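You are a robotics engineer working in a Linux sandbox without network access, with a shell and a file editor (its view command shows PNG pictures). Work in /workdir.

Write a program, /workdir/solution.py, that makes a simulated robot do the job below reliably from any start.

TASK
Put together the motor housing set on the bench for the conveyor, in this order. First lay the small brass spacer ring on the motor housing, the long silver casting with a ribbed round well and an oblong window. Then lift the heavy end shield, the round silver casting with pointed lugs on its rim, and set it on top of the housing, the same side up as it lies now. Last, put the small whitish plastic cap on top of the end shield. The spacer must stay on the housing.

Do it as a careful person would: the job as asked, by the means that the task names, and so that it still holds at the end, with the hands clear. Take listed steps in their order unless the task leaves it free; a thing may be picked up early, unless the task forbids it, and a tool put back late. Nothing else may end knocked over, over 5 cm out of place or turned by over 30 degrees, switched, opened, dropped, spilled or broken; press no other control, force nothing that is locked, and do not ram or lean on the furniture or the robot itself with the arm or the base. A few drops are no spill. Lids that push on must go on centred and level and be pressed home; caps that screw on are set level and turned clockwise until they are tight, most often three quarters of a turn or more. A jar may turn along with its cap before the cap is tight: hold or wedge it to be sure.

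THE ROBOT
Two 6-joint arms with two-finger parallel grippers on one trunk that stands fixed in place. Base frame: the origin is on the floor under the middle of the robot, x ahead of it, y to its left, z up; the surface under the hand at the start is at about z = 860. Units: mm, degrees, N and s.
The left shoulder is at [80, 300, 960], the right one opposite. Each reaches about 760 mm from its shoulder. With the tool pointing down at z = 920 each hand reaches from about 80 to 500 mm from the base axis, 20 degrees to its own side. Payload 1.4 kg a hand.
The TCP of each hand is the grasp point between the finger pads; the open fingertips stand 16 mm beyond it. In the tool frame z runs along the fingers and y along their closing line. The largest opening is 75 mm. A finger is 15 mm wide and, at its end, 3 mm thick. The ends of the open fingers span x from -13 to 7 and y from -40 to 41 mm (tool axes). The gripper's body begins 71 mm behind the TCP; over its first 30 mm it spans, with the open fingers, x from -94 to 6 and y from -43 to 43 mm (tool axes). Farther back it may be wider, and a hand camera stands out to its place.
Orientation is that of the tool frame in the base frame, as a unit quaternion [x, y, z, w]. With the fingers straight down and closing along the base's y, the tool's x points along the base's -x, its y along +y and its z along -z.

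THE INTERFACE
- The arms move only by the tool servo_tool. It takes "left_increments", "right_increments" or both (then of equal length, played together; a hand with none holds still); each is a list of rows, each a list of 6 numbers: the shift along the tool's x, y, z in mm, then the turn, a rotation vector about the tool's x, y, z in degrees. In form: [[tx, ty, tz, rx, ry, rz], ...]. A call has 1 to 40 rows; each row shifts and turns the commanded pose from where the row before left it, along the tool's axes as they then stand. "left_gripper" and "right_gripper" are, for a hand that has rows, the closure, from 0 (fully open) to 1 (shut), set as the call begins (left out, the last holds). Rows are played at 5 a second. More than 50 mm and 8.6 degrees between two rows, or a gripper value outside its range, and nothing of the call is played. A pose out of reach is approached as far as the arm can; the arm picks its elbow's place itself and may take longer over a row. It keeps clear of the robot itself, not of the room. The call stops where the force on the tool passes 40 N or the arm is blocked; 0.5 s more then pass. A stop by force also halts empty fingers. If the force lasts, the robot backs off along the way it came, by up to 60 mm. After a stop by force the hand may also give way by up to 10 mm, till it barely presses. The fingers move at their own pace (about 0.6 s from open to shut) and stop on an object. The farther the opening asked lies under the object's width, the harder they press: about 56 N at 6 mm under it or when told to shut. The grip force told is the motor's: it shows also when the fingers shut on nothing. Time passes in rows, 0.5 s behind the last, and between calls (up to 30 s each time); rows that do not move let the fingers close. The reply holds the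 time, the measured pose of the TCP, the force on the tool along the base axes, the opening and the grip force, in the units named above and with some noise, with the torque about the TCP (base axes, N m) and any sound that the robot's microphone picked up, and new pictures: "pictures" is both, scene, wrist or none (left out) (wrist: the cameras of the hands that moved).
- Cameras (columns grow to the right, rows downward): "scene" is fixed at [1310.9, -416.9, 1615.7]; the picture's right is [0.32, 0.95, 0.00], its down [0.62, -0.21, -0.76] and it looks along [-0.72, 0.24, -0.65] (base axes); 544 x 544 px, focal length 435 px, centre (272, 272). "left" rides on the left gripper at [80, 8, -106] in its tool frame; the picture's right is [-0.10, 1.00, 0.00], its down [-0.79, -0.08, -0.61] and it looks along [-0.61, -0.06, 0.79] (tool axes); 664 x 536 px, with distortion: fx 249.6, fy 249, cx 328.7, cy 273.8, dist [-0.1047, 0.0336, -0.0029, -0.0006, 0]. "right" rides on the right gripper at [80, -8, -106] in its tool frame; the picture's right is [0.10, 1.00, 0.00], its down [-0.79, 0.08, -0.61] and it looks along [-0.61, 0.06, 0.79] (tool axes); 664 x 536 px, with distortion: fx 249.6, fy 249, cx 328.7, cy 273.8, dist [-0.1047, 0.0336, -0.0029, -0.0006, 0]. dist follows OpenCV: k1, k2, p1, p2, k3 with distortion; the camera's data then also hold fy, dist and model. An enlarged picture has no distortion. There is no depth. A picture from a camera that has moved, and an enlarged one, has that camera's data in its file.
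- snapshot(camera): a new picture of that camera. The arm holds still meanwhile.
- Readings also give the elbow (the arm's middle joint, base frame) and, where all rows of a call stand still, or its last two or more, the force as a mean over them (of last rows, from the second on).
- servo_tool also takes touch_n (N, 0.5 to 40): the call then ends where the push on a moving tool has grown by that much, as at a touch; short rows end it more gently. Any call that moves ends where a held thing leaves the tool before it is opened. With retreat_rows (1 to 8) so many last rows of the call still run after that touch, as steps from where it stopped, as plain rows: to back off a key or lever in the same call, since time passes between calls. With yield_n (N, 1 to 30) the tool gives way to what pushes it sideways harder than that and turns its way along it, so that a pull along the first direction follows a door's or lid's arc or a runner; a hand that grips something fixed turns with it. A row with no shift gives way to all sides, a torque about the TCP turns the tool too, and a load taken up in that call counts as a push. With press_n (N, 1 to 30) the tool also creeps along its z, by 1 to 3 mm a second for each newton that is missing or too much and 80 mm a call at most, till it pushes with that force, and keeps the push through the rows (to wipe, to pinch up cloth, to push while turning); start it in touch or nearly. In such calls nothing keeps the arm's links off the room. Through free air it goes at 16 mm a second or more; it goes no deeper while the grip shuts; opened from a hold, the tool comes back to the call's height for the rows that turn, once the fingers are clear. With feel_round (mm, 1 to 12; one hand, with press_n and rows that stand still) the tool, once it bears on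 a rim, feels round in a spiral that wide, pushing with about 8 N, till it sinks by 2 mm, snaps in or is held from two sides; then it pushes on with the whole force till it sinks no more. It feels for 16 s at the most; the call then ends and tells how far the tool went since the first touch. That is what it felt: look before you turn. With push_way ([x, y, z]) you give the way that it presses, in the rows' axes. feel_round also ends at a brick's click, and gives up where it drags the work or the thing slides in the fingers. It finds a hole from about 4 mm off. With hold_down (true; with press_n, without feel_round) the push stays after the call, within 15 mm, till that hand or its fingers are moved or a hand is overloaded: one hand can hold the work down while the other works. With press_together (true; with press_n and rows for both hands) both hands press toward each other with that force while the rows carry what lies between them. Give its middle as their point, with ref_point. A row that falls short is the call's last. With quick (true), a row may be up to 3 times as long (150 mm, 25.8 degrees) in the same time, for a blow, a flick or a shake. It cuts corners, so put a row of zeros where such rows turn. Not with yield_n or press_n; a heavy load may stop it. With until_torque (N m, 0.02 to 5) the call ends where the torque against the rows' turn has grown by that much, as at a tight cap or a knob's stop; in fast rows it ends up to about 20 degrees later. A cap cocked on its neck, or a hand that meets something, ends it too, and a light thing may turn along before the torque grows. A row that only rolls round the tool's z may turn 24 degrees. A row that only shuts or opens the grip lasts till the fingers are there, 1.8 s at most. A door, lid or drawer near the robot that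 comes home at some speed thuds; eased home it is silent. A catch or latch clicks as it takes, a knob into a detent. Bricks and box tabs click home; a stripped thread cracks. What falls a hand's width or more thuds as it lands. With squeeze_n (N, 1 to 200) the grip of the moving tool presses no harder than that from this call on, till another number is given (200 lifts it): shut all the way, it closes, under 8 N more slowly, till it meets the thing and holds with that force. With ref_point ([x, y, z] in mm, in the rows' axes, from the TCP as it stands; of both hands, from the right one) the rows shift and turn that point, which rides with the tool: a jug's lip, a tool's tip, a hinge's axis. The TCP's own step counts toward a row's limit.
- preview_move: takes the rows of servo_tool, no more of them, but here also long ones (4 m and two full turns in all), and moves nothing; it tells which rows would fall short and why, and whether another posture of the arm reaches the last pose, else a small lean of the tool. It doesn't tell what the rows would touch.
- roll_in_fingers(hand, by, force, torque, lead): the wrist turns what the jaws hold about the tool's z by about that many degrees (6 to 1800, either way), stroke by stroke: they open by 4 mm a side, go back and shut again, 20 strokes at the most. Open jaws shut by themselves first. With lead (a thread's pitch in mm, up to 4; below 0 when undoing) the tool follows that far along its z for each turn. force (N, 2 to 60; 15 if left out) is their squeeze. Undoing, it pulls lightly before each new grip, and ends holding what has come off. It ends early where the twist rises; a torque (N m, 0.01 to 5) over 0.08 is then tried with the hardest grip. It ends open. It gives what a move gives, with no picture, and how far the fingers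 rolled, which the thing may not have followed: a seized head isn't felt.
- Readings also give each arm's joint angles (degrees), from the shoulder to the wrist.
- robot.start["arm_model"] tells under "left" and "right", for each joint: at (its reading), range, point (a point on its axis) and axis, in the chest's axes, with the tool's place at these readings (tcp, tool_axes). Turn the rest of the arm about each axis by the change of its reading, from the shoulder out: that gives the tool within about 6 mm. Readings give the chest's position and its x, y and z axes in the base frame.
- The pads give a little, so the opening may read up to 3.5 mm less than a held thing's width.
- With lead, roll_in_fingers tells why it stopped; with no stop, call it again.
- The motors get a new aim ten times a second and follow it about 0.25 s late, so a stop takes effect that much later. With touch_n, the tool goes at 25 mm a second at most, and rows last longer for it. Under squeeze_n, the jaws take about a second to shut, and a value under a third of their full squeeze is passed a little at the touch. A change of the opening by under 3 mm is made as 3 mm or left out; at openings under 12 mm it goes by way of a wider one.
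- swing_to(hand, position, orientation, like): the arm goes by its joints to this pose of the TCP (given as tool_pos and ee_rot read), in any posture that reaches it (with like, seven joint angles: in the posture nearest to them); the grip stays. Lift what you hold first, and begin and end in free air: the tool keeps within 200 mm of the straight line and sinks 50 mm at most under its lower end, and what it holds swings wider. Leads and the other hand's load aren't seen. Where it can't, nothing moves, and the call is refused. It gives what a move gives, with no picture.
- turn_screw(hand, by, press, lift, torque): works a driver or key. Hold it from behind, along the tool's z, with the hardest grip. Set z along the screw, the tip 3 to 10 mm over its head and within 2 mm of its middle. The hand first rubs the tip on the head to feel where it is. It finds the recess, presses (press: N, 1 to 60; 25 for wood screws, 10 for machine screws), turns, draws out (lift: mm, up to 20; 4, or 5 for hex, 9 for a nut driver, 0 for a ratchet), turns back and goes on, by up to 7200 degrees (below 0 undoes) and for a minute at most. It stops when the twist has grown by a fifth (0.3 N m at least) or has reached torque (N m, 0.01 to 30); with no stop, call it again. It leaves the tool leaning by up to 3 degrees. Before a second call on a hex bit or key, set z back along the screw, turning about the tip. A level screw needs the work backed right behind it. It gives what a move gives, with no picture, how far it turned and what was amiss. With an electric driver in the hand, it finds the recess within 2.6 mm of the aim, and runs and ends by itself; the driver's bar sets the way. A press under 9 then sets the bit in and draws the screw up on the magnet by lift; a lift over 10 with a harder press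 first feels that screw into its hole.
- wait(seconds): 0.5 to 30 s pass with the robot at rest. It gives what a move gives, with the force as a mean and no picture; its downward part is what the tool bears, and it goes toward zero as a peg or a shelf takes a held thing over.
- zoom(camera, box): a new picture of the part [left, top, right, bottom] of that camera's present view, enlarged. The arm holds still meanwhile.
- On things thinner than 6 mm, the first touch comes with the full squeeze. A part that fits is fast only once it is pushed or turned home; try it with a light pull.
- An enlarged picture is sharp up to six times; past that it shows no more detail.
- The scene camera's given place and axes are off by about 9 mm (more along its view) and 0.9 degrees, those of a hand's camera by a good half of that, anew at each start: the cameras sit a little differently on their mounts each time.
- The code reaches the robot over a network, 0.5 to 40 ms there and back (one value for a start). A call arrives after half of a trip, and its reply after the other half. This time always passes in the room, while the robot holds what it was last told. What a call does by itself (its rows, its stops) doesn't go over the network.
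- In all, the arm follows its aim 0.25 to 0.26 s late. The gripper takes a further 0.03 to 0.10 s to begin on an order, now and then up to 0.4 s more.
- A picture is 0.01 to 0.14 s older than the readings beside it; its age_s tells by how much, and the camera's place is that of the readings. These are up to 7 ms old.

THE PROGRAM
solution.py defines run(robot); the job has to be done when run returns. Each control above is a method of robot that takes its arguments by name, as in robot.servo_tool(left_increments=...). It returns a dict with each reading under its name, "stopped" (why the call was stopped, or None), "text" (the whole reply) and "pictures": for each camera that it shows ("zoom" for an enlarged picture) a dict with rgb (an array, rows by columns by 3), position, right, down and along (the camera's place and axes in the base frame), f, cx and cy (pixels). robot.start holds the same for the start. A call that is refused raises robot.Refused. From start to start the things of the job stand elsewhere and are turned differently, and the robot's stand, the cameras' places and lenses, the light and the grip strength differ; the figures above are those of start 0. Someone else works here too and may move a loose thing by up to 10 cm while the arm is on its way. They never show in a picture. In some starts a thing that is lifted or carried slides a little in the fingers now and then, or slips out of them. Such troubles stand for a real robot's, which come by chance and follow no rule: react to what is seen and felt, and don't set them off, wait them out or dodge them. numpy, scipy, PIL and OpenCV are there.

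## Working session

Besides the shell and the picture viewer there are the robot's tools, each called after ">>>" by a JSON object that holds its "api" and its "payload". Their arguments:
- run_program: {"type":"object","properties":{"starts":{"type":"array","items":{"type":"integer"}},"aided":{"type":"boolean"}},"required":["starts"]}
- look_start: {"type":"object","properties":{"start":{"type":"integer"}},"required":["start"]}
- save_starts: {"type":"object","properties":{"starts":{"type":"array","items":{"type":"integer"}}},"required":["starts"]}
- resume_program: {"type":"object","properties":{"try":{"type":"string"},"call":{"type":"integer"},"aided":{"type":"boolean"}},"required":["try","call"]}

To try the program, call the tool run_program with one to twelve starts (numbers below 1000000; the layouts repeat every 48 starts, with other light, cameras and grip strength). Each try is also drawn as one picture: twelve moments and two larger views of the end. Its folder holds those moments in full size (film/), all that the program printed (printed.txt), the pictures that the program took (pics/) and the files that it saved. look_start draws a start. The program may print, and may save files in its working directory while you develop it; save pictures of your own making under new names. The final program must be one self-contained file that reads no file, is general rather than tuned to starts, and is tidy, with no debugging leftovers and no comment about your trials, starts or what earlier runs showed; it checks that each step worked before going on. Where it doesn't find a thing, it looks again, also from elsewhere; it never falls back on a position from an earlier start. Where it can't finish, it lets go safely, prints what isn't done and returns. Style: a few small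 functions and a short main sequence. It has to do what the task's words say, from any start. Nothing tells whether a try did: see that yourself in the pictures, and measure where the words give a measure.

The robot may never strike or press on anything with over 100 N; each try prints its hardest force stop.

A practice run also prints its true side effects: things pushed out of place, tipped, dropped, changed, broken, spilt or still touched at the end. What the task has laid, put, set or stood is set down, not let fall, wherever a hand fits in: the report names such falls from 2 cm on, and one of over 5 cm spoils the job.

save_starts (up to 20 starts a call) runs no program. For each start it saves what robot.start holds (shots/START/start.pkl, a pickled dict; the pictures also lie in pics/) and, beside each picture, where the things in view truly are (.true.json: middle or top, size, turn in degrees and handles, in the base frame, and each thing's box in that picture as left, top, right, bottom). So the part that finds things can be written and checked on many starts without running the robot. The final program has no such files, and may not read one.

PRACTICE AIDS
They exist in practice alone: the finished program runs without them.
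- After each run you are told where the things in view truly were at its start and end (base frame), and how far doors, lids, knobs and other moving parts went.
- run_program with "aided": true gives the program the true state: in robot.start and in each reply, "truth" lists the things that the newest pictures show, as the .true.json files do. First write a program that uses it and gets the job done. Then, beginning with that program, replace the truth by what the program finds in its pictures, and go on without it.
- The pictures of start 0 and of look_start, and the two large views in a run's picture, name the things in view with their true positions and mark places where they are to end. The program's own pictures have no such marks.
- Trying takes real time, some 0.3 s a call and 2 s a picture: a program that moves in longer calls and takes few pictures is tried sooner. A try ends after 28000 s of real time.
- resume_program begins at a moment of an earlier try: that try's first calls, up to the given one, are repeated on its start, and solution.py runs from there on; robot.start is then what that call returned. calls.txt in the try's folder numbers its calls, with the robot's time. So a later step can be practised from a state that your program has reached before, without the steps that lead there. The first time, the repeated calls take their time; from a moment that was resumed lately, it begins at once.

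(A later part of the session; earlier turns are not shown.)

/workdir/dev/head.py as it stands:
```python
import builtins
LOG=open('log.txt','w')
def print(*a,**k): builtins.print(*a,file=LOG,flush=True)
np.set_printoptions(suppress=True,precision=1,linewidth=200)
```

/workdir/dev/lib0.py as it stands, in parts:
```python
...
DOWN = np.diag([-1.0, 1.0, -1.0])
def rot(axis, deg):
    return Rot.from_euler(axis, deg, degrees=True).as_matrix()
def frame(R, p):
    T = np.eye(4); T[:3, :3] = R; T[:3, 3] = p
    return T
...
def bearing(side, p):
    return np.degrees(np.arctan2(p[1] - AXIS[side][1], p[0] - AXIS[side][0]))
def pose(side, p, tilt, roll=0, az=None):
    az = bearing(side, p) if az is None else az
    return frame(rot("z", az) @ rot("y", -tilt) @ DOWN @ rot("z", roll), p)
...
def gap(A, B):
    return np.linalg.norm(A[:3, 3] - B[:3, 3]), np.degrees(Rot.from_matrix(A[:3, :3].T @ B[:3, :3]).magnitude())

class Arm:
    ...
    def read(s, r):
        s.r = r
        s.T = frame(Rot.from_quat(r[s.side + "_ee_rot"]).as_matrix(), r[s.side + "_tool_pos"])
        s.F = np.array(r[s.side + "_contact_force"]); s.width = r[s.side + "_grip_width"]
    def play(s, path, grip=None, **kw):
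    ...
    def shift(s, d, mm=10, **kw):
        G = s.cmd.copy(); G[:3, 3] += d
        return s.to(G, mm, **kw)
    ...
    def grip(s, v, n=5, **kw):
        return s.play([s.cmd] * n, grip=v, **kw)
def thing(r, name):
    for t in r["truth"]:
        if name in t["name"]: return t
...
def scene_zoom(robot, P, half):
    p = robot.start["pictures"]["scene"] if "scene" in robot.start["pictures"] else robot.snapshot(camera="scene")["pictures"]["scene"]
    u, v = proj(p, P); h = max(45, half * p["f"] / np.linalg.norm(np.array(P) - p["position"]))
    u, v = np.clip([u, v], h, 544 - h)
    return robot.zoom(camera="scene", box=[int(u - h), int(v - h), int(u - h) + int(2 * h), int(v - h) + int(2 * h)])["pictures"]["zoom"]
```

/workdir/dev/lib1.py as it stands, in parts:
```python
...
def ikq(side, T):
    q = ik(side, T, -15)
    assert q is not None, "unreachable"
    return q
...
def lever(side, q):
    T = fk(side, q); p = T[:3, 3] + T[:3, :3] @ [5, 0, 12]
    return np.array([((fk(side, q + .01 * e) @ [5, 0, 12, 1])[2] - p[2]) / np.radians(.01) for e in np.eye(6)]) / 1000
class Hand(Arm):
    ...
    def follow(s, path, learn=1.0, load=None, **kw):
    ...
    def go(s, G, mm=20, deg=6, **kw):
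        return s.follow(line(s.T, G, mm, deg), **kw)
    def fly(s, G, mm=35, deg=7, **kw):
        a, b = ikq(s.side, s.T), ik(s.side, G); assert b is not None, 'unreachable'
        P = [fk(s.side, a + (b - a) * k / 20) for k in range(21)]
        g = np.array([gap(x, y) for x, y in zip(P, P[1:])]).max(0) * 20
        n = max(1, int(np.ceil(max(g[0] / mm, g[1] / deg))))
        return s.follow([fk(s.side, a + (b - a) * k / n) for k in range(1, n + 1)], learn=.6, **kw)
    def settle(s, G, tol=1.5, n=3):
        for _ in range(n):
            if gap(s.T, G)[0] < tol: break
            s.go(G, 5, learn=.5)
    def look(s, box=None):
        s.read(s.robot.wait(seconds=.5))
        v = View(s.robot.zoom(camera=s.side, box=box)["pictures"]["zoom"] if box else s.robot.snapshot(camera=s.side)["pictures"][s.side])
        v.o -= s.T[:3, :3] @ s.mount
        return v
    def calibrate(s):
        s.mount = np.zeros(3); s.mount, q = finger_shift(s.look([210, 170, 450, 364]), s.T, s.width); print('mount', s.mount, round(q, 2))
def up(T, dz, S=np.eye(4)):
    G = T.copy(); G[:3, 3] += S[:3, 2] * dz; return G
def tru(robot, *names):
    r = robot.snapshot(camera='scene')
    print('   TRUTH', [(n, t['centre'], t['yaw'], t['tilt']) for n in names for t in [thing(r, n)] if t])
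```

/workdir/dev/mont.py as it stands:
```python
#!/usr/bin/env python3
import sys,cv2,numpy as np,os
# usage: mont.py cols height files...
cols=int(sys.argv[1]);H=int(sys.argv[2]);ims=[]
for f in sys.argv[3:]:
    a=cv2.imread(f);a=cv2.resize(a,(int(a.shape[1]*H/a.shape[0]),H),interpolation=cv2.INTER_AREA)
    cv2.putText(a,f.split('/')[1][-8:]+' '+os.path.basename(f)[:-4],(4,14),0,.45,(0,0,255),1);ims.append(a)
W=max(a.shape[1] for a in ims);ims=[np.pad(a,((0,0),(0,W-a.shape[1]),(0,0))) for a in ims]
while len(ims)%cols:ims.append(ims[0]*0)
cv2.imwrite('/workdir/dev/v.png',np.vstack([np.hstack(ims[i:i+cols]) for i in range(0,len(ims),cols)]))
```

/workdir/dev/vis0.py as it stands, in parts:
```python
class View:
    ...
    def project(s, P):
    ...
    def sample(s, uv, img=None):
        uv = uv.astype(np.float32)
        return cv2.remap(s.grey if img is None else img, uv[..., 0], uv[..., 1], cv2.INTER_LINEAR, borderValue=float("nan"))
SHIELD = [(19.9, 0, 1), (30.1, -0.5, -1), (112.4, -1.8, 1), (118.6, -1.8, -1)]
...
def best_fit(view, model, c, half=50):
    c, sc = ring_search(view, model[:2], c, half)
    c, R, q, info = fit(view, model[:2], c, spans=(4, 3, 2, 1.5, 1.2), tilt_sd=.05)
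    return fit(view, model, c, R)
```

View /workdir/dev/v.png

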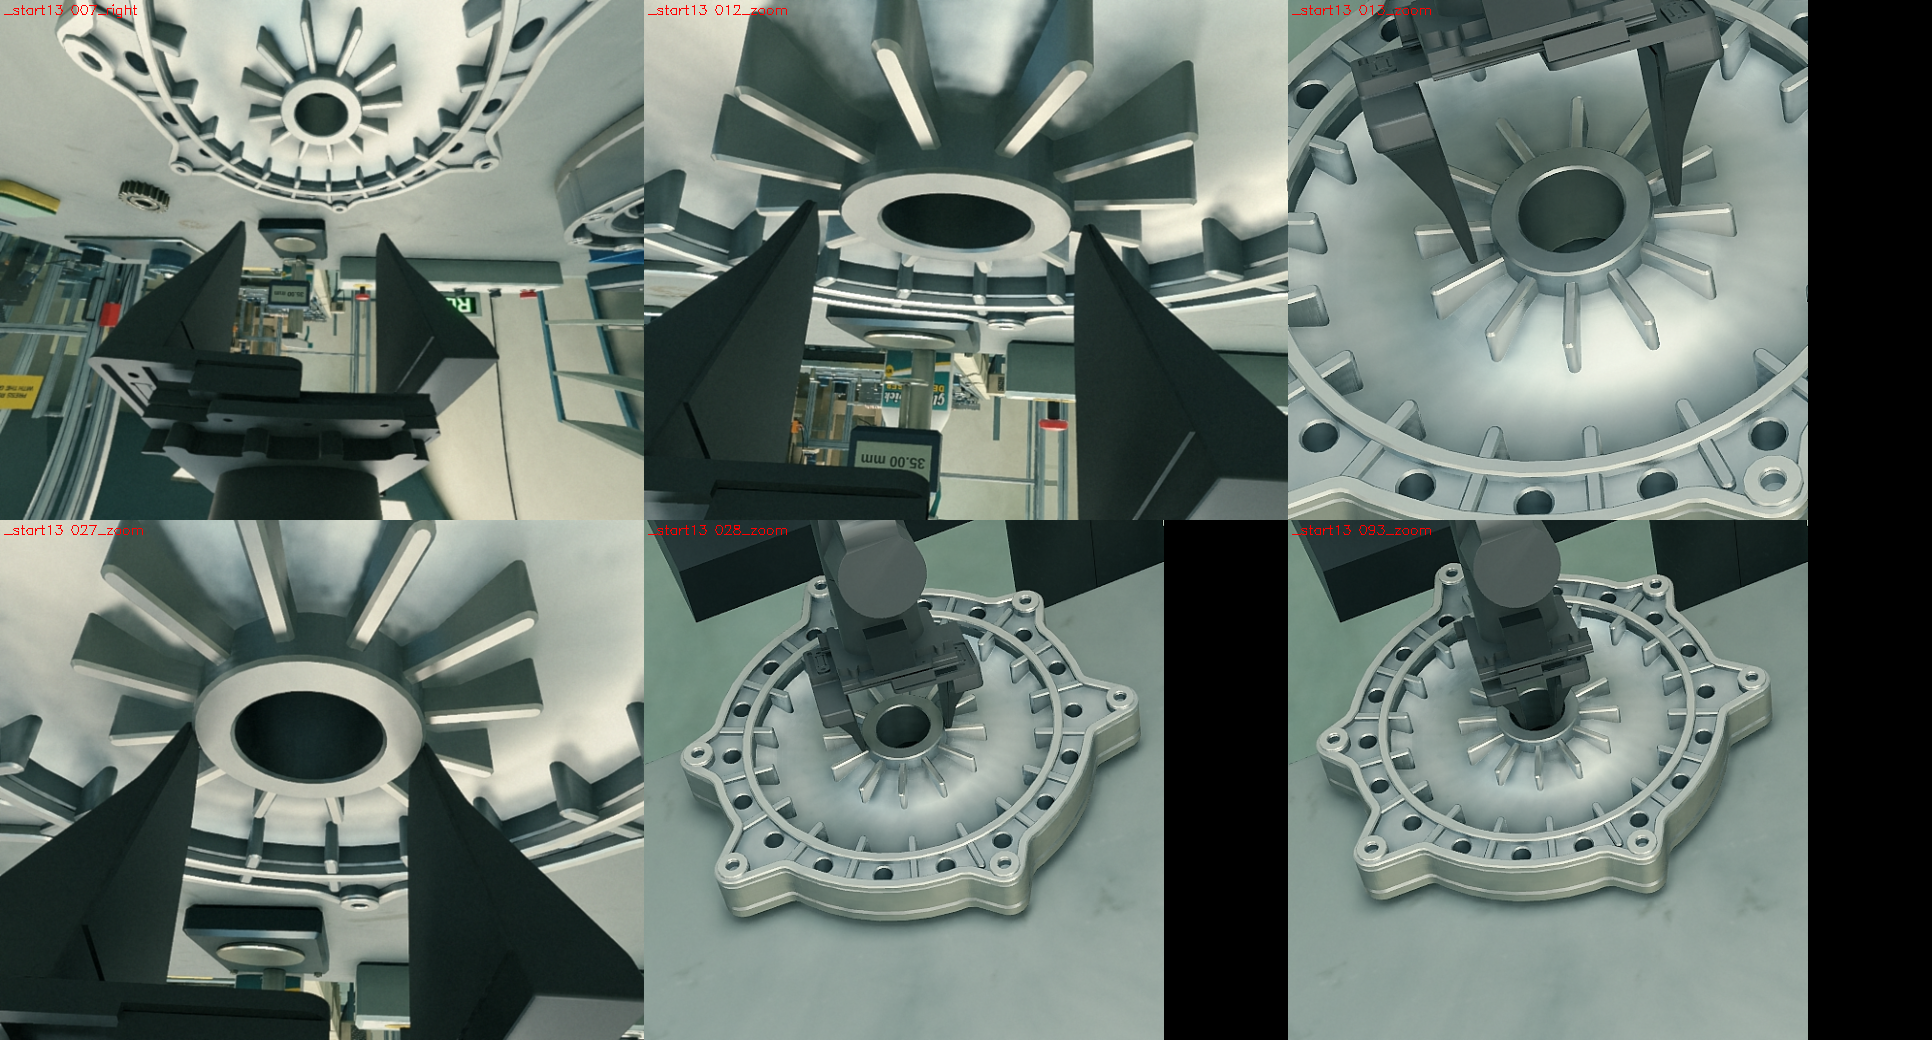

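```bash
cd /workdir && sed -i 's/^GIVE = .*/GIVE = np.array([.716, .716, .716, 5.73, 5.73, 5.73])/' dev/lib1.py && cat > dev/e8.py <<'EOF'
def run(robot):
    A=Hand(robot,'right');s=robot.start
    P=np.array(thing(s,'shield')['centre'])+[0,0,24]
    A.go(up(A.T,1010-A.T[2,3]),30)
    az=bearing('right',P);u=rot('z',az)[:,0]
    A.fly(pose('right',P-u*30+[0,0,120],40),grip=0);A.calibrate()
    c,R,q,_=best_fit(A.look(),SHIELD,P);print('shield',c,q,Rot.from_matrix(R).as_rotvec(degrees=True))
    S=frame(R@rot('z',az),c)
    def at(t,dz):
        Rl=rot('y',-t)@DOWN
        return S@frame(Rl,np.array([0,0,-8+dz])-Rl@[7,0,16])
    G=at(22,0)
    A.go(up(G,35));A.settle(up(G,35))
    A.go(G,6,learn=0)
    A.grip(1,8);print('grip',A.width,A.r['right_grip_force'],A.F)
    A.way[:]=0
    def rec(tag,sec=1):
        A.read(robot.wait(seconds=sec));q=ikq('right',A.T)
        print('  ',tag,'t',A.r['time'],'q',q,'cmd-q',ikq('right',A.cmd)-q,'lag',np.round(gap(A.cmd,A.T),1),'lev',lever('right',q)*1000,'F',A.F,'tip',(A.T@[7,0,16,1])[:3],'w',A.width)
    A.follow([at(22,k*.3) for k in range(1,11)],load=16,learn=0);rec('ramp')
    A.go(at(22,20),4,learn=0);rec('up');tru(robot,'shield')
    rec('creep',20);tru(robot,'shield')
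    for t in (26,30,34,38,42,46,50):
        ok=A.follow([at(t-4+k,20) for k in range(1,5)],learn=0);rec('tilt%d'%t);tru(robot,'shield')
        if not ok:
            print(A.r['text'])
            rec('a');rec('b');A.play([A.cmd]*3);rec('zero');A.shift([0,0,5],2);rec('up5');tru(robot,'shield');A.shift([0,0,5],2);rec('up5');tru(robot,'shield')
            break
    scene_zoom(robot,P,200)
    for k in range(6):
        A.shift([0,0,-20],5);rec('down')
        if A.F[2]>0:break
    tru(robot,'shield')
EOF
cat dev/lib0.py dev/vis0.py dev/lib1.py dev/head.py dev/e8.py > solution.py
```

```text
(no output)
```

>>> {"api": "run_program", "payload": {"starts": [13], "aided": true}}

```text
start 13: the program ran to its end; ended at 61 s after 39 calls; force stops 0; side effects: none; picture: runs/015_start13/film.png
truly, at the start (base frame, mm): twelve millimetre brass spacer middle [538.0, 296.0, 866.0], turned 79.0 degrees; motor housing middle [519.0, 80.0, 899.0], turned 0.0 degrees; end shield middle [513.0, -350.0, 884.0], turned -144.0 degrees; blanking cap middle [616.0, 294.0, 870.0], turned -120.0 degrees; kitchen scale middle [740.0, 650.0, 869.0], turned -90.0 degrees
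truly, at the end (base frame, mm): twelve millimetre brass spacer middle [538.0, 296.0, 866.0], turned 79.0 degrees; motor housing middle [519.0, 80.0, 899.0], turned 0.0 degrees; end shield middle [508.0, -351.0, 884.0], turned -144.0 degrees; blanking cap middle [616.0, 294.0, 870.0], turned -120.0 degrees; gauge plunger middle [850.0, -420.0, 1006.0], slid to -0.0 (shut 0.0, open 35.0); steel pinion middle [690.0, -650.0, 871.0], turned -90.0 degrees; kitchen scale middle [740.0, 650.0, 869.0], turned -90.0 degrees
truly, parts that move: gauge plunger slides from 0 (shut) to 35 (open) mm: -0 at the start, -0 to -0 on the way, -0 at the end
```

```bash
cd /workdir && cat $(ls -d runs/*start13 | tail -1)/log.txt | cut -c1-330
```

```text
t=1.5 right goal [ 299.9 -245.2 1010. ] err [ 0.5 -0.6 -0.6] rot [ 0.   0.1 -0.1] sag [ 0.2 -0.2  0.   0.  -0.   0.1] F [-3.1 -1.8 -2.1] M [-0.01, -0.06, 0.0] w 75.1 g 0.0 
t=3.5 right goal [ 483.2 -346.7 1028. ] err [ 1.5  1.6 -0.4] rot [0.2 0.2 0.4] sag [ 0.1 -0.4  0.3 -0.1 -0.2  0.1] F [0.9 0.8 0.6] M [0.08, 0.07, 0.0] w 75.1 g 0.1 
mount [ 9.  -4.8 -3.2] 0.74
shield [ 514.1 -348.4  912.6] 0.9164619164619164 [-0.8 -1.5  0. ]
t=7.0 right goal [ 514.3 -348.3  957. ] err [-0.2  0.5  0.6] rot [-0.2  0.2 -0.1] sag [-0.  -0.5  0.6 -0.5  0.  -0. ] F [-0.9 -0.6 -0.1] M [0.02, -0.04, 0.06] w 75.1 g 0.0 
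t=8.7 right goal [ 514.3 -348.3  922. ] err [-0.2  0.7 -0.4] rot [-0.1 -0.1  0.1] sag [-0.  -0.5  0.6 -0.5  0.  -0. ] F [-2.8  0.6  0.1] M [-0.01, 0.08, 0.03] w 75.1 g 0.0 
grip 61.3 53.6 [-1.1 -1.   1.4]
t=13.6 right goal [ 514.2 -348.3  925. ] err [ 0.8 -0.2  0.3] rot [ 0.1 -0.5  0. ] sag [-0.  -0.5  0.6 -0.5  0.  -0. ] F [-12.1   0.8 -21.1] M [-0.02, -0.36, 0.04] w 61.3 g 54.5 
   ramp t 15.1 q [-5.9 29.2 80.8 45.9 -0.6  0.2] cmd-q [ 0.  -5.3 -3.8 -4.5 -0.6 -0.1] lag [78.7 13.6] lev [   0.  -437.9 -308.9  -58.1   -1.4   -0.4] F [ -4.4   0.5 -18.7] tip [ 515.1 -348.4  907.9] w 61.3
t=16.6 right goal [ 513.8 -348.   942. ] err [-0.8  1.1 -3.8] rot [0.4 0.  0.1] sag [-0.  -0.5  0.6 -0.5  0.  -0. ] F [  1.9  -0.2 -19.7] M [0.07, -0.24, 0.04] w 61.3 g 54.4 
   up t 18.1 q [-5.8 29.2 77.8 49.7 -0.4  0.3] cmd-q [ 0.1 -5.9 -4.1 -4.6 -0.8 -0.1] lag [84.2 14.6] lev [  -0.  -435.7 -306.9  -55.    -0.8   -0.2] F [ -3.3  -0.6 -20.5] tip [ 513.  -347.1  920.6] w 61.3
   TRUTH [('shield', [510.0, -349.0, 897.0], -144.0, 0)]
   creep t 38.6 q [-5.8 29.2 77.7 49.6 -0.4  0.3] cmd-q [ 0.1 -5.9 -4.  -4.5 -0.8 -0.1] lag [82.9 14.4] lev [  -0.  -436.8 -308.1  -56.1   -0.8   -0.2] F [ -1.8   0.2 -19.9] tip [ 514.1 -347.2  921.6] w 61.3
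   TRUTH [('shield', [512.0, -349.0, 898.0], -144.0, 0)]
t=40.0 right goal [ 512.6 -347.9  942. ] err [ 0.4  0.1 -9.4] rot [ 0.2  0.7 -0.1] sag [-0.  -0.5  0.6 -0.5  0.  -0. ] F [ 16.9  -1.4 -16. ] M [0.06, -0.04, 0.0] w 61.3 g 54.4 
   tilt26 t 41.5 q [-5.8 26.1 84.6 42.5 -0.6  0.2] cmd-q [ 0.1 -7.2 -3.3 -6.7 -0.7 -0.3] lag [96.5 17.1] lev [  -0.  -436.5 -320.4  -70.    -1.4   -0.3] F [  8.7  -0.2 -16.8] tip [ 514.  -347.4  914.7] w 61.3
   TRUTH [('shield', [511.0, -350.0, 889.0], -144.0, 2)]
t=42.9 right goal [ 511.4 -347.8  941.9] err [ 0.7  0.5 -9.1] rot [-0.   0.6  0.3] sag [-0.  -0.5  0.6 -0.5  0.  -0. ] F [ 10.   -1.4 -17.3] M [-0.01, -0.11, 0.0] w 60.8 g 51.3 
   tilt30 t 44.4 q [-5.7 22.3 91.2 35.6 -0.8 -0.1] cmd-q [ 0.1 -7.1 -3.4 -8.2 -0.5 -0.1] lag [104.8  18.7] lev [   0.  -436.4 -336.3  -87.6   -2.1   -0.6] F [  9.   -1.1 -16.6] tip [ 514.3 -347.7  915.4] w 60.8
   TRUTH [('shield', [510.0, -350.0, 888.0], -144.0, 2)]
t=45.6 right goal [ 510.2 -347.6  941.7] err [ 44.1  -3.5 101.4] rot [ -2.  -20.3  -0.1] sag [-0.  -0.5  0.6 -0.5  0.  -0. ] F [-0.9  0.1  0. ] M [-0.01, 0.03, 0.07] w 4.3 g 0.2 stopped in row 4 (right hand): the held thing left the tool; the commanded pose is now the measured one
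   tilt34 t 47.1 q [-5.5 11.  93.8 19.3 -0.9  0.2] cmd-q [-0.1 -0.   0.1 -0.1  0.   0. ] lag [0.9 0.1] lev [  -0.  -484.1 -433.8 -181.6   -1.5   -0.3] F [ 0.3 -0.1 -0.4] tip [ 563.7 -351.5 1028.8] w 0.0
   TRUTH [('shield', [508.0, -351.0, 884.0], -144.0, 0)]
time: 47.1
left_tool_pos: [332.1, 530.4, 887.0]
left_ee_rot: [-0.001, 1.0, 0.004, 0.003]
left_contact_force: [-1.1, -1.1, 0.3]
left_mean force: [0.19, 0.02, 0.06]
left_ft_torque: [0.0, 0.0, -0.01]
left_grip_width: 75.1
left_grip_force: 0.0
left_joint angles: [-36.0, 28.4, 0.0, 90.2, 60.9, 90.1, -35.9]
left_elbow: [178.2, 385.9, 1192.0]
right_tool_pos: [554.4, -350.4, 1043.6]
right_ee_rot: [0.048, 0.882, -0.029, 0.468]
right_contact_force: [0.3, -0.1, -0.4]
right_mean force: [0.42, -0.09, 0.28]
right_ft_torque: [0.0, -0.02, 0.03]
right_grip_width: 0.0
right_grip_force: 35.4
right_joint angles: [-5.5, 11.0, 0.0, 93.8, 19.3, 90.9, 0.2]
right_elbow: [130.0, -307.1, 1219.1]
chest position: [0.0, -0.1, 960.1]
chest axes: [[1.0, 0.0, 0.0], [0.0, 1.0, 0.0], [0.0, 0.0, 1.0]]
   a t 48.6 q [-5.5 11.  93.8 19.3 -0.9  0.2] cmd-q [-0.1 -0.   0.1 -0.1  0.   0. ] lag [0.9 0.1] lev [  -0.  -484.1 -433.8 -181.6   -1.5   -0.3] F [-0.2  0.2  0.6] tip [ 563.7 -351.5 1028.8] w 0.0
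   b t 50.1 q [-5.5 11.  93.8 19.3 -0.9  0.2] cmd-q [-0.1 -0.   0.1 -0.1  0.   0. ] lag [0.9 0.1] lev [  -0.  -484.1 -433.8 -181.6   -1.5   -0.3] F [-1.2 -0.2  0. ] tip [ 563.7 -351.5 1028.8] w 0.0
   zero t 52.8 q [-5.5 11.  93.8 19.3 -0.9  0.2] cmd-q [-0.1 -0.   0.1 -0.1  0.   0. ] lag [0.9 0.1] lev [  -0.  -484.1 -433.8 -181.6   -1.5   -0.3] F [-0.3  0.  -0.2] tip [ 563.7 -351.5 1028.8] w 0.0
   up5 t 55.4 q [-5.6 10.9 93.4 19.9 -0.9  0.2] cmd-q [-0.1  0.1 -0.6  0.4 -0.   0.1] lag [2.7 0.2] lev [   0.  -483.4 -433.5 -181.2   -1.5   -0.3] F [-2.5  1.1 -2.4] tip [ 562.9 -351.7 1030.7] w 0.0
   TRUTH [('shield', [508.0, -351.0, 884.0], -144.0, 0)]
   up5 t 58.1 q [-5.6 11.  92.2 21.1 -0.9  0.2] cmd-q [-0.1  0.  -0.5  0.4  0.   0.1] lag [2.6 0.2] lev [  -0.  -483.7 -433.5 -181.2   -1.5   -0.3] F [-2.1  0.2 -3. ] tip [ 563.2 -351.7 1035.8] w 0.0
   TRUTH [('shield', [508.0, -351.0, 884.0], -144.0, 0)]
   down t 60.9 q [-5.5 11.  95.4 17.7 -0.9  0.2] cmd-q [-0.1  0.1  0.6 -0.7  0.   0.1] lag [3.3 0.1] lev [   0.  -483.9 -433.6 -181.6   -1.5   -0.3] F [ 1.4 -0.4  2.1] tip [ 563.5 -351.5 1021.5] w 0.0
   TRUTH [('shield', [508.0, -351.0, 884.0], -144.0, 0)]
```

```bash
cd /workdir && cat > dev/e9.py <<'EOF'
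def fins(v,c,R):
    a=np.radians(np.arange(0,360,1.));r=np.arange(36,52,2.)[:,None]
    out=[]
    for z in (-4,-6,-8,-10,-12):
        P=np.stack([r*np.cos(a),r*np.sin(a),z+0*r*a],-1)@R.T+c
        g=np.nanmean(v.sample(v.project(P)),0);g=g-cv2.blur(np.tile(g,3)[None],(15,1))[0,360:720]
        f=[np.sum(g*np.exp(1j*n*a)) for n in (12,13,14)]
        out.append((z,np.abs(f).round(),np.degrees(np.angle(f[1]))/13))
    print(out)
    return max(out,key=lambda o:o[1][1])[2]
def run(robot):
    A=Hand(robot,'right');s=robot.start
    P=np.array(thing(s,'shield')['centre'])+[0,0,24]
    A.go(up(A.T,1010-A.T[2,3]),30)
    az=bearing('right',P);u=rot('z',az)[:,0]
    A.fly(pose('right',P-u*30+[0,0,120],40),grip=0);A.calibrate()
    v=A.look();c,R,q,_=best_fit(v,SHIELD,P);print('shield',c,q,Rot.from_matrix(R).as_rotvec(degrees=True))
    S=frame(R@rot('z',az),c);ph=fins(v,c,S[:3,:3]);step=360/13
    k=round((90-ph)/step);fin=ph+k*step;print('fin',fin)
    def at(t,p):
        Rl=rot('y',-t)@DOWN
        return S@frame(Rl,np.array(p)-Rl@[7,0,16])
    A.go(at(35,[0,25,30]),grip=1)
    for ang,r in [(fin,25),(fin,35),(fin,40),(fin,52),(fin+step/2,35),(fin+step/2,40),(fin+step/2,52),(fin+step,35),(fin-step/2,35),(fin-step/2,40),(fin,80),(0,0)]:
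        p=np.array([r*np.cos(np.radians(ang)),r*np.sin(np.radians(ang)),0])
        A.go(at(35,p+[0,0,14]),10);A.go(at(35,p+[0,0,6]),3,learn=.5)
        for z in range(0,-45,-4):
            A.go(at(35,p+[0,0,z]),2,learn=0)
            e=(np.linalg.inv(S)@A.T@[7,0,16,1])[:3]
            if e[2]>z+7:break
        print('TOUCH',round(ang-fin,1),r,p,e,A.F)
        if r==35:scene_zoom(robot,P,70)
        A.go(at(35,p+[0,0,14]),8,learn=0)
    tru(robot,'shield')
EOF
cat dev/lib0.py dev/vis0.py dev/lib1.py dev/head.py dev/e9.py > solution.py
```

```text
(no output)
```

>>> {"api": "run_program", "payload": {"starts": [13], "aided": true}}

```text
start 13: the program ran to its end; ended at 137 s after 122 calls; force stops 0; side effects: none; picture: runs/016_start13/film.png
truly, at the start (base frame, mm): twelve millimetre brass spacer middle [538.0, 296.0, 866.0], turned 79.0 degrees; motor housing middle [519.0, 80.0, 899.0], turned 0.0 degrees; end shield middle [513.0, -350.0, 884.0], turned -144.0 degrees; blanking cap middle [616.0, 294.0, 870.0], turned -120.0 degrees; kitchen scale middle [740.0, 650.0, 869.0], turned -90.0 degrees
truly, at the end (base frame, mm): twelve millimetre brass spacer middle [538.0, 296.0, 866.0], turned 79.0 degrees; motor housing middle [519.0, 80.0, 899.0], turned 0.0 degrees; end shield middle [513.0, -350.0, 884.0], turned -144.0 degrees; blanking cap middle [616.0, 294.0, 870.0], turned -120.0 degrees; gauge plunger middle [850.0, -420.0, 1006.0], slid to -0.0 (shut 0.0, open 35.0); steel pinion middle [690.0, -650.0, 871.0], turned -90.0 degrees; kitchen scale middle [740.0, 650.0, 869.0], turned -90.0 degrees
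truly, parts that move: gauge plunger slides from 0 (shut) to 35 (open) mm: -0 at the start, -0 to -0 on the way, -0 at the end
```

```bash
cd /workdir && grep -v '^t=' $(ls -d runs/*start13 | tail -1)/log.txt | cut -c1-430; python3 dev/mont.py 4 460 $(ls -d runs/*start13 | tail -1)/pics/*zoom.png
```

```text
mount [ 8.9 -4.7 -3.2] 0.75
shield [ 514.  -348.3  912.7] 0.9166666666666666 [-0.7 -1.4  0. ]
[(-4, array([2277., 1206., 1586.]), np.float64(13.746930270897128)), (-6, array([1371., 2362., 1406.]), np.float64(13.515077705798735)), (-8, array([ 161., 3012.,  869.]), np.float64(13.403106909719565)), (-10, array([1123., 3024.,  159.]), np.float64(13.31786274860884)), (-12, array([2160., 2477.,  524.]), np.float64(13.231897539627422))]
fin 96.39478582553193
TOUCH 0.0 25 [-2.8 24.8  0. ] [ 0.1 24.8 -1.9] [ 1.  -0.2  5.5]
TOUCH 0.0 35 [-3.9 34.8  0. ] [ -2.   35.  -11.8] [-5.   1.   4.3]
TOUCH 0.0 40 [-4.5 39.8  0. ] [ -3.4  40.  -13.7] [0.3 0.1 8.2]
TOUCH 0.0 52 [-5.8 51.7  0. ] [ -1.9  52.2 -19.6] [-1.6  0.8  5.2]
TOUCH 13.8 35 [-12.1  32.8   0. ] [-8.9 33.2 -6.6] [-0.3  1.   5.4]
TOUCH 13.8 40 [-13.8  37.5   0. ] [-11.   38.3  -6.5] [-0.1  0.3  6.4]
TOUCH 13.8 52 [-18.   48.8   0. ] [-16.3  49.   -6.6] [-1.1  0.2  8.3]
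TOUCH 27.7 35 [-19.6  29.    0. ] [-15.4  32.4  -8.2] [-0.2  0.6  5.3]
TOUCH -13.8 35 [ 4.5 34.7  0. ] [ 7.7 35.5 -6.9] [ 3.4 -1.   7.2]
TOUCH -13.8 40 [ 5.2 39.7  0. ] [ 5.1 39.1 -7.6] [0.9 0.1 7.3]
TOUCH 0.0 80 [-8.9 79.5  0. ] [ -6.7  80.  -19.2] [-2.5 -1.2  5. ]
TOUCH -96.4 0 [0. 0. 0.] [  2.5  -0.1 -32.8] [-0.6 -0.3  6.4]
   TRUTH [('shield', [513.0, -350.0, 884.0], -144.0, 0)]
```

View /workdir/dev/v.png

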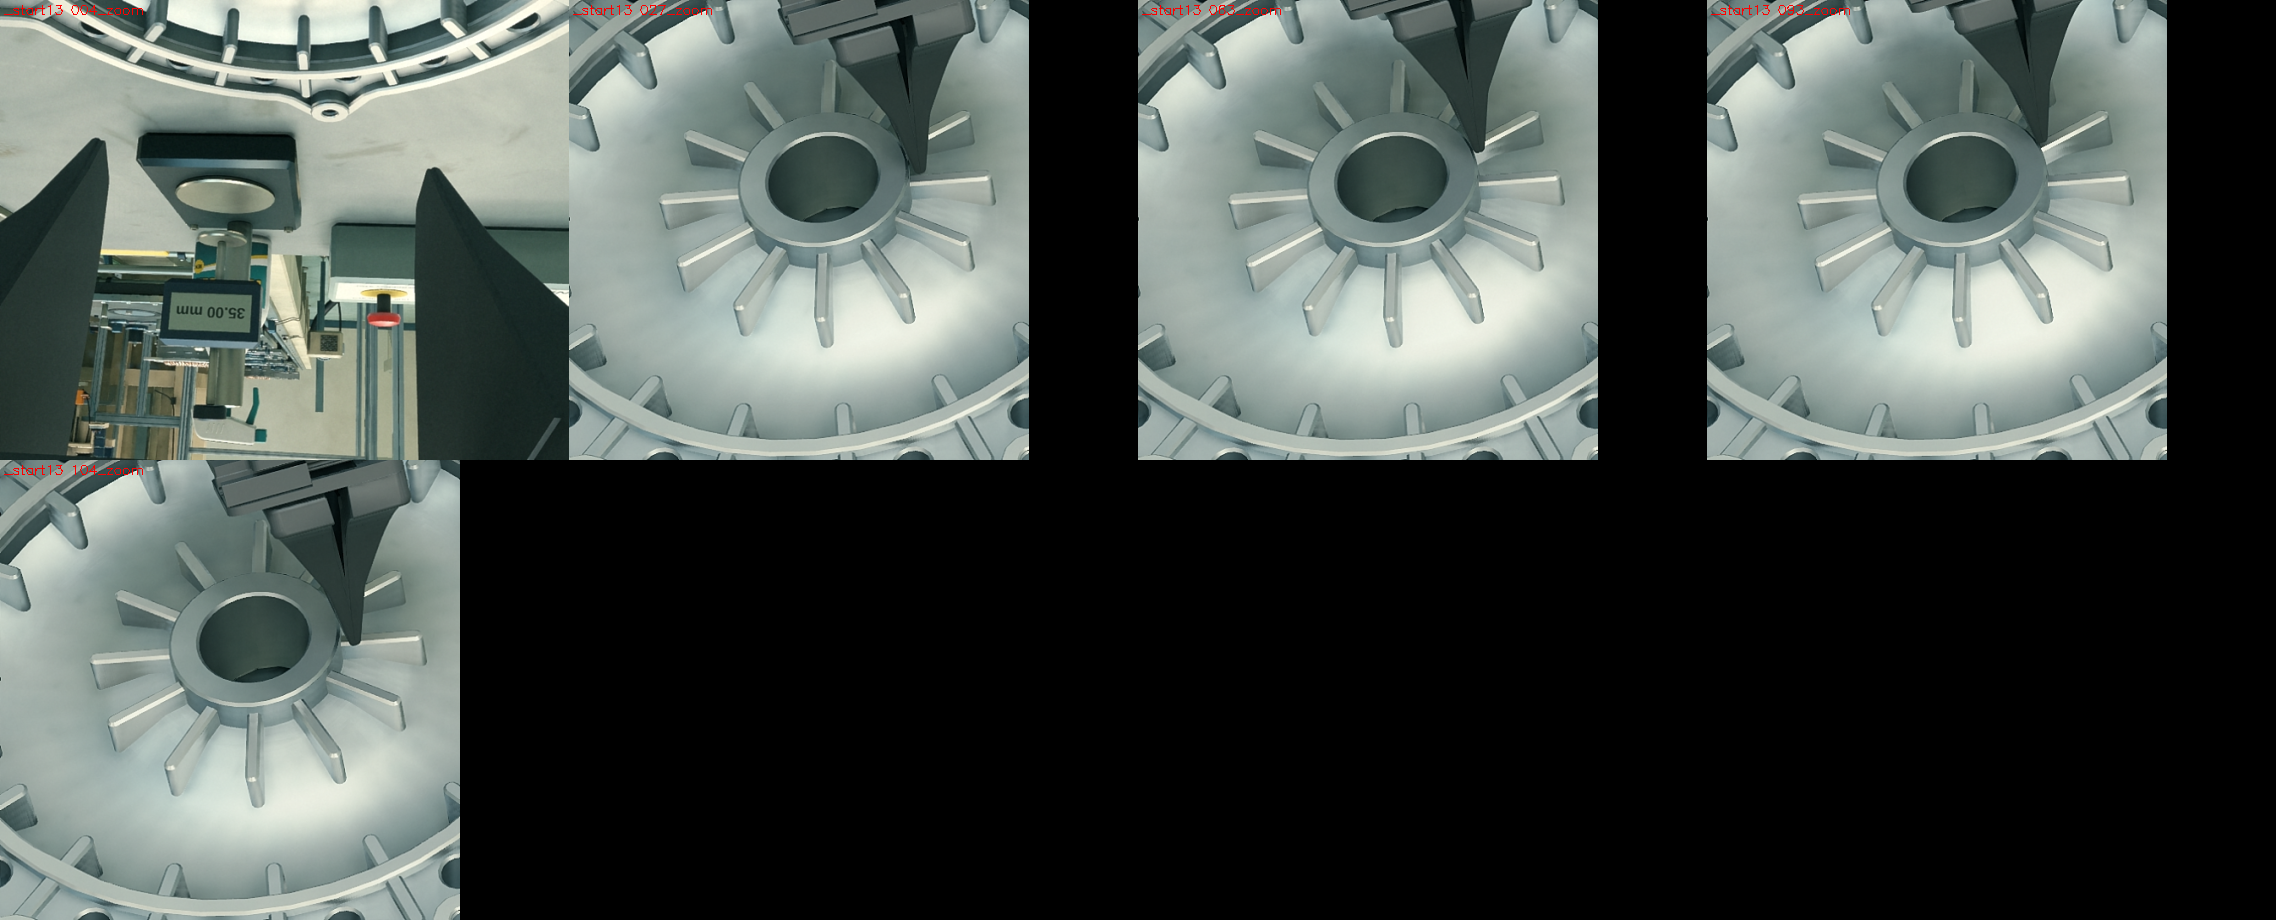

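```bash
cd /workdir && cat > dev/lib2.py <<'EOF'
def gap_phase(v,c,R):
    a=np.radians(np.arange(0,360,1.));r=np.arange(36,52,2.)[:,None]
    P=np.stack([r*np.cos(a),r*np.sin(a),-9+0*r*a],-1)@R.T+c
    g=np.nanmean(v.sample(v.project(P)),0)
    return np.degrees(np.angle(np.sum((g-g.mean())*np.exp(13j*a))))/13
def rec(A,tag,sec=1):
    A.read(A.robot.wait(seconds=sec));q=ikq(A.side,A.T)
    print('  ',tag,'t',A.r['time'],'q',q,'cmd-q',ikq(A.side,A.cmd)-q,'lag',np.round(gap(A.cmd,A.T),1),'lev',lever(A.side,q)[1:4]*1000,'F',A.F,'tip',(A.T@[7,0,16,1])[:3],'w',A.width,A.r[A.side+'_grip_force'])
def site(A,P):
    az=bearing(A.side,P);u=rot('z',az)[:,0]
    A.fly(pose(A.side,P-u*30+[0,0,120],40),grip=0)
    if not A.mount.any():A.calibrate()
    v=A.look();c,R,q,_=best_fit(v,SHIELD,P);R=R@rot('z',az);step=360/13
    ph=(gap_phase(v,c,R)-180+step/2)%step-step/2
    print('shield',c,q,'turn',ph)
    return frame(R@rot('z',ph),c)
def at(S,t,p):
    Rl=rot('y',-t)@DOWN
    return S@frame(Rl,np.array(p)-Rl@[7,0,16])
def where(robot,name='shield'):
    return np.array(thing(robot.snapshot(camera='scene'),name)['centre'])
EOF
cat > dev/e10.py <<'EOF'
def run(robot):
    A=Hand(robot,'right');s=robot.start
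    A.go(up(A.T,1010-A.T[2,3]),30)
    for mode,t in (('out',28),('in',28),('out',38),('out',45)):
        print('=====',mode,t)
        A.load=0;A.sag[:]=0
        P=where(robot)+[0,0,24];S=site(A,P)
        p=np.array([-4,0,-11] if mode=='out' else [-3,0,-24]);G=at(S,t,p)
        A.go(up(G,40),grip=0 if mode=='out' else 1,squeeze_n=200);A.settle(up(G,40))
        A.go(G,6,learn=0)
        A.grip(1 if mode=='out' else 0,8);rec(A,'grip');A.way[:]=0
        ok=True
        for k in range(1,5):
            ok=ok and A.follow([up(G,k)]*3,load=17.5*k/4,learn=0);rec(A,'ramp')
        ok=ok and A.go(up(G,18),3,learn=0);rec(A,'up');tru(robot,'shield')
        if not ok:
            rec(A,'a');rec(A,'b');A.play([A.cmd]*3);rec(A,'zero');A.shift([0,0,5],2);rec(A,'up5');tru(robot,'shield')
        elif t==28:
            for n in (40,30,24,18,14,10,7):
                ok=A.play([A.cmd]*8,grip=1 if mode=='out' else 0,squeeze_n=n);rec(A,'squeeze%d'%n);tru(robot,'shield')
                if not ok or A.F[2]>-8:break
        if ok and A.F[2]<-8:
            A.go(G,3,learn=0);A.follow([G]*10,load=0,learn=0);rec(A,'down')
            A.grip(0 if mode=='out' else 1,6,squeeze_n=200)
        elif A.F[2]<-8:
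            for k in range(8):
                A.shift([0,0,-15],5);rec(A,'down')
                if A.F[2]>0:break
            A.grip(0,6)
        A.load=0;A.go(up(A.T,50),10,learn=0)
    tru(robot,'shield')
EOF
cat dev/lib0.py dev/vis0.py dev/lib1.py dev/lib2.py dev/head.py dev/e10.py > solution.py
```

```text
(no output)
```

>>> {"api": "run_program", "payload": {"starts": [13], "aided": true}}

```text
start 13: the program ran to its end; ended at 175 s after 131 calls; force stops 0; side effects: end shield is still touched; picture: runs/017_start13/film.png
truly, at the start (base frame, mm): twelve millimetre brass spacer middle [538.0, 296.0, 866.0], turned 79.0 degrees; motor housing middle [519.0, 80.0, 899.0], turned 0.0 degrees; end shield middle [513.0, -350.0, 884.0], turned -144.0 degrees; blanking cap middle [616.0, 294.0, 870.0], turned -120.0 degrees; kitchen scale middle [740.0, 650.0, 869.0], turned -90.0 degrees
truly, at the end (base frame, mm): twelve millimetre brass spacer middle [538.0, 296.0, 866.0], turned 79.0 degrees; motor housing middle [519.0, 80.0, 899.0], turned 0.0 degrees; end shield middle [480.0, -347.0, 884.0], turned -143.0 degrees; blanking cap middle [616.0, 294.0, 870.0], turned -120.0 degrees; steel pinion middle [690.0, -650.0, 871.0], turned -90.0 degrees; gauge plunger middle [850.0, -420.0, 1006.0], slid to -0.0 (shut 0.0, open 35.0); kitchen scale middle [740.0, 650.0, 869.0], turned -90.0 degrees
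truly, parts that move: gauge plunger slides from 0 (shut) to 35 (open) mm: -0 at the start, -0 to -0 on the way, -0 at the end
```

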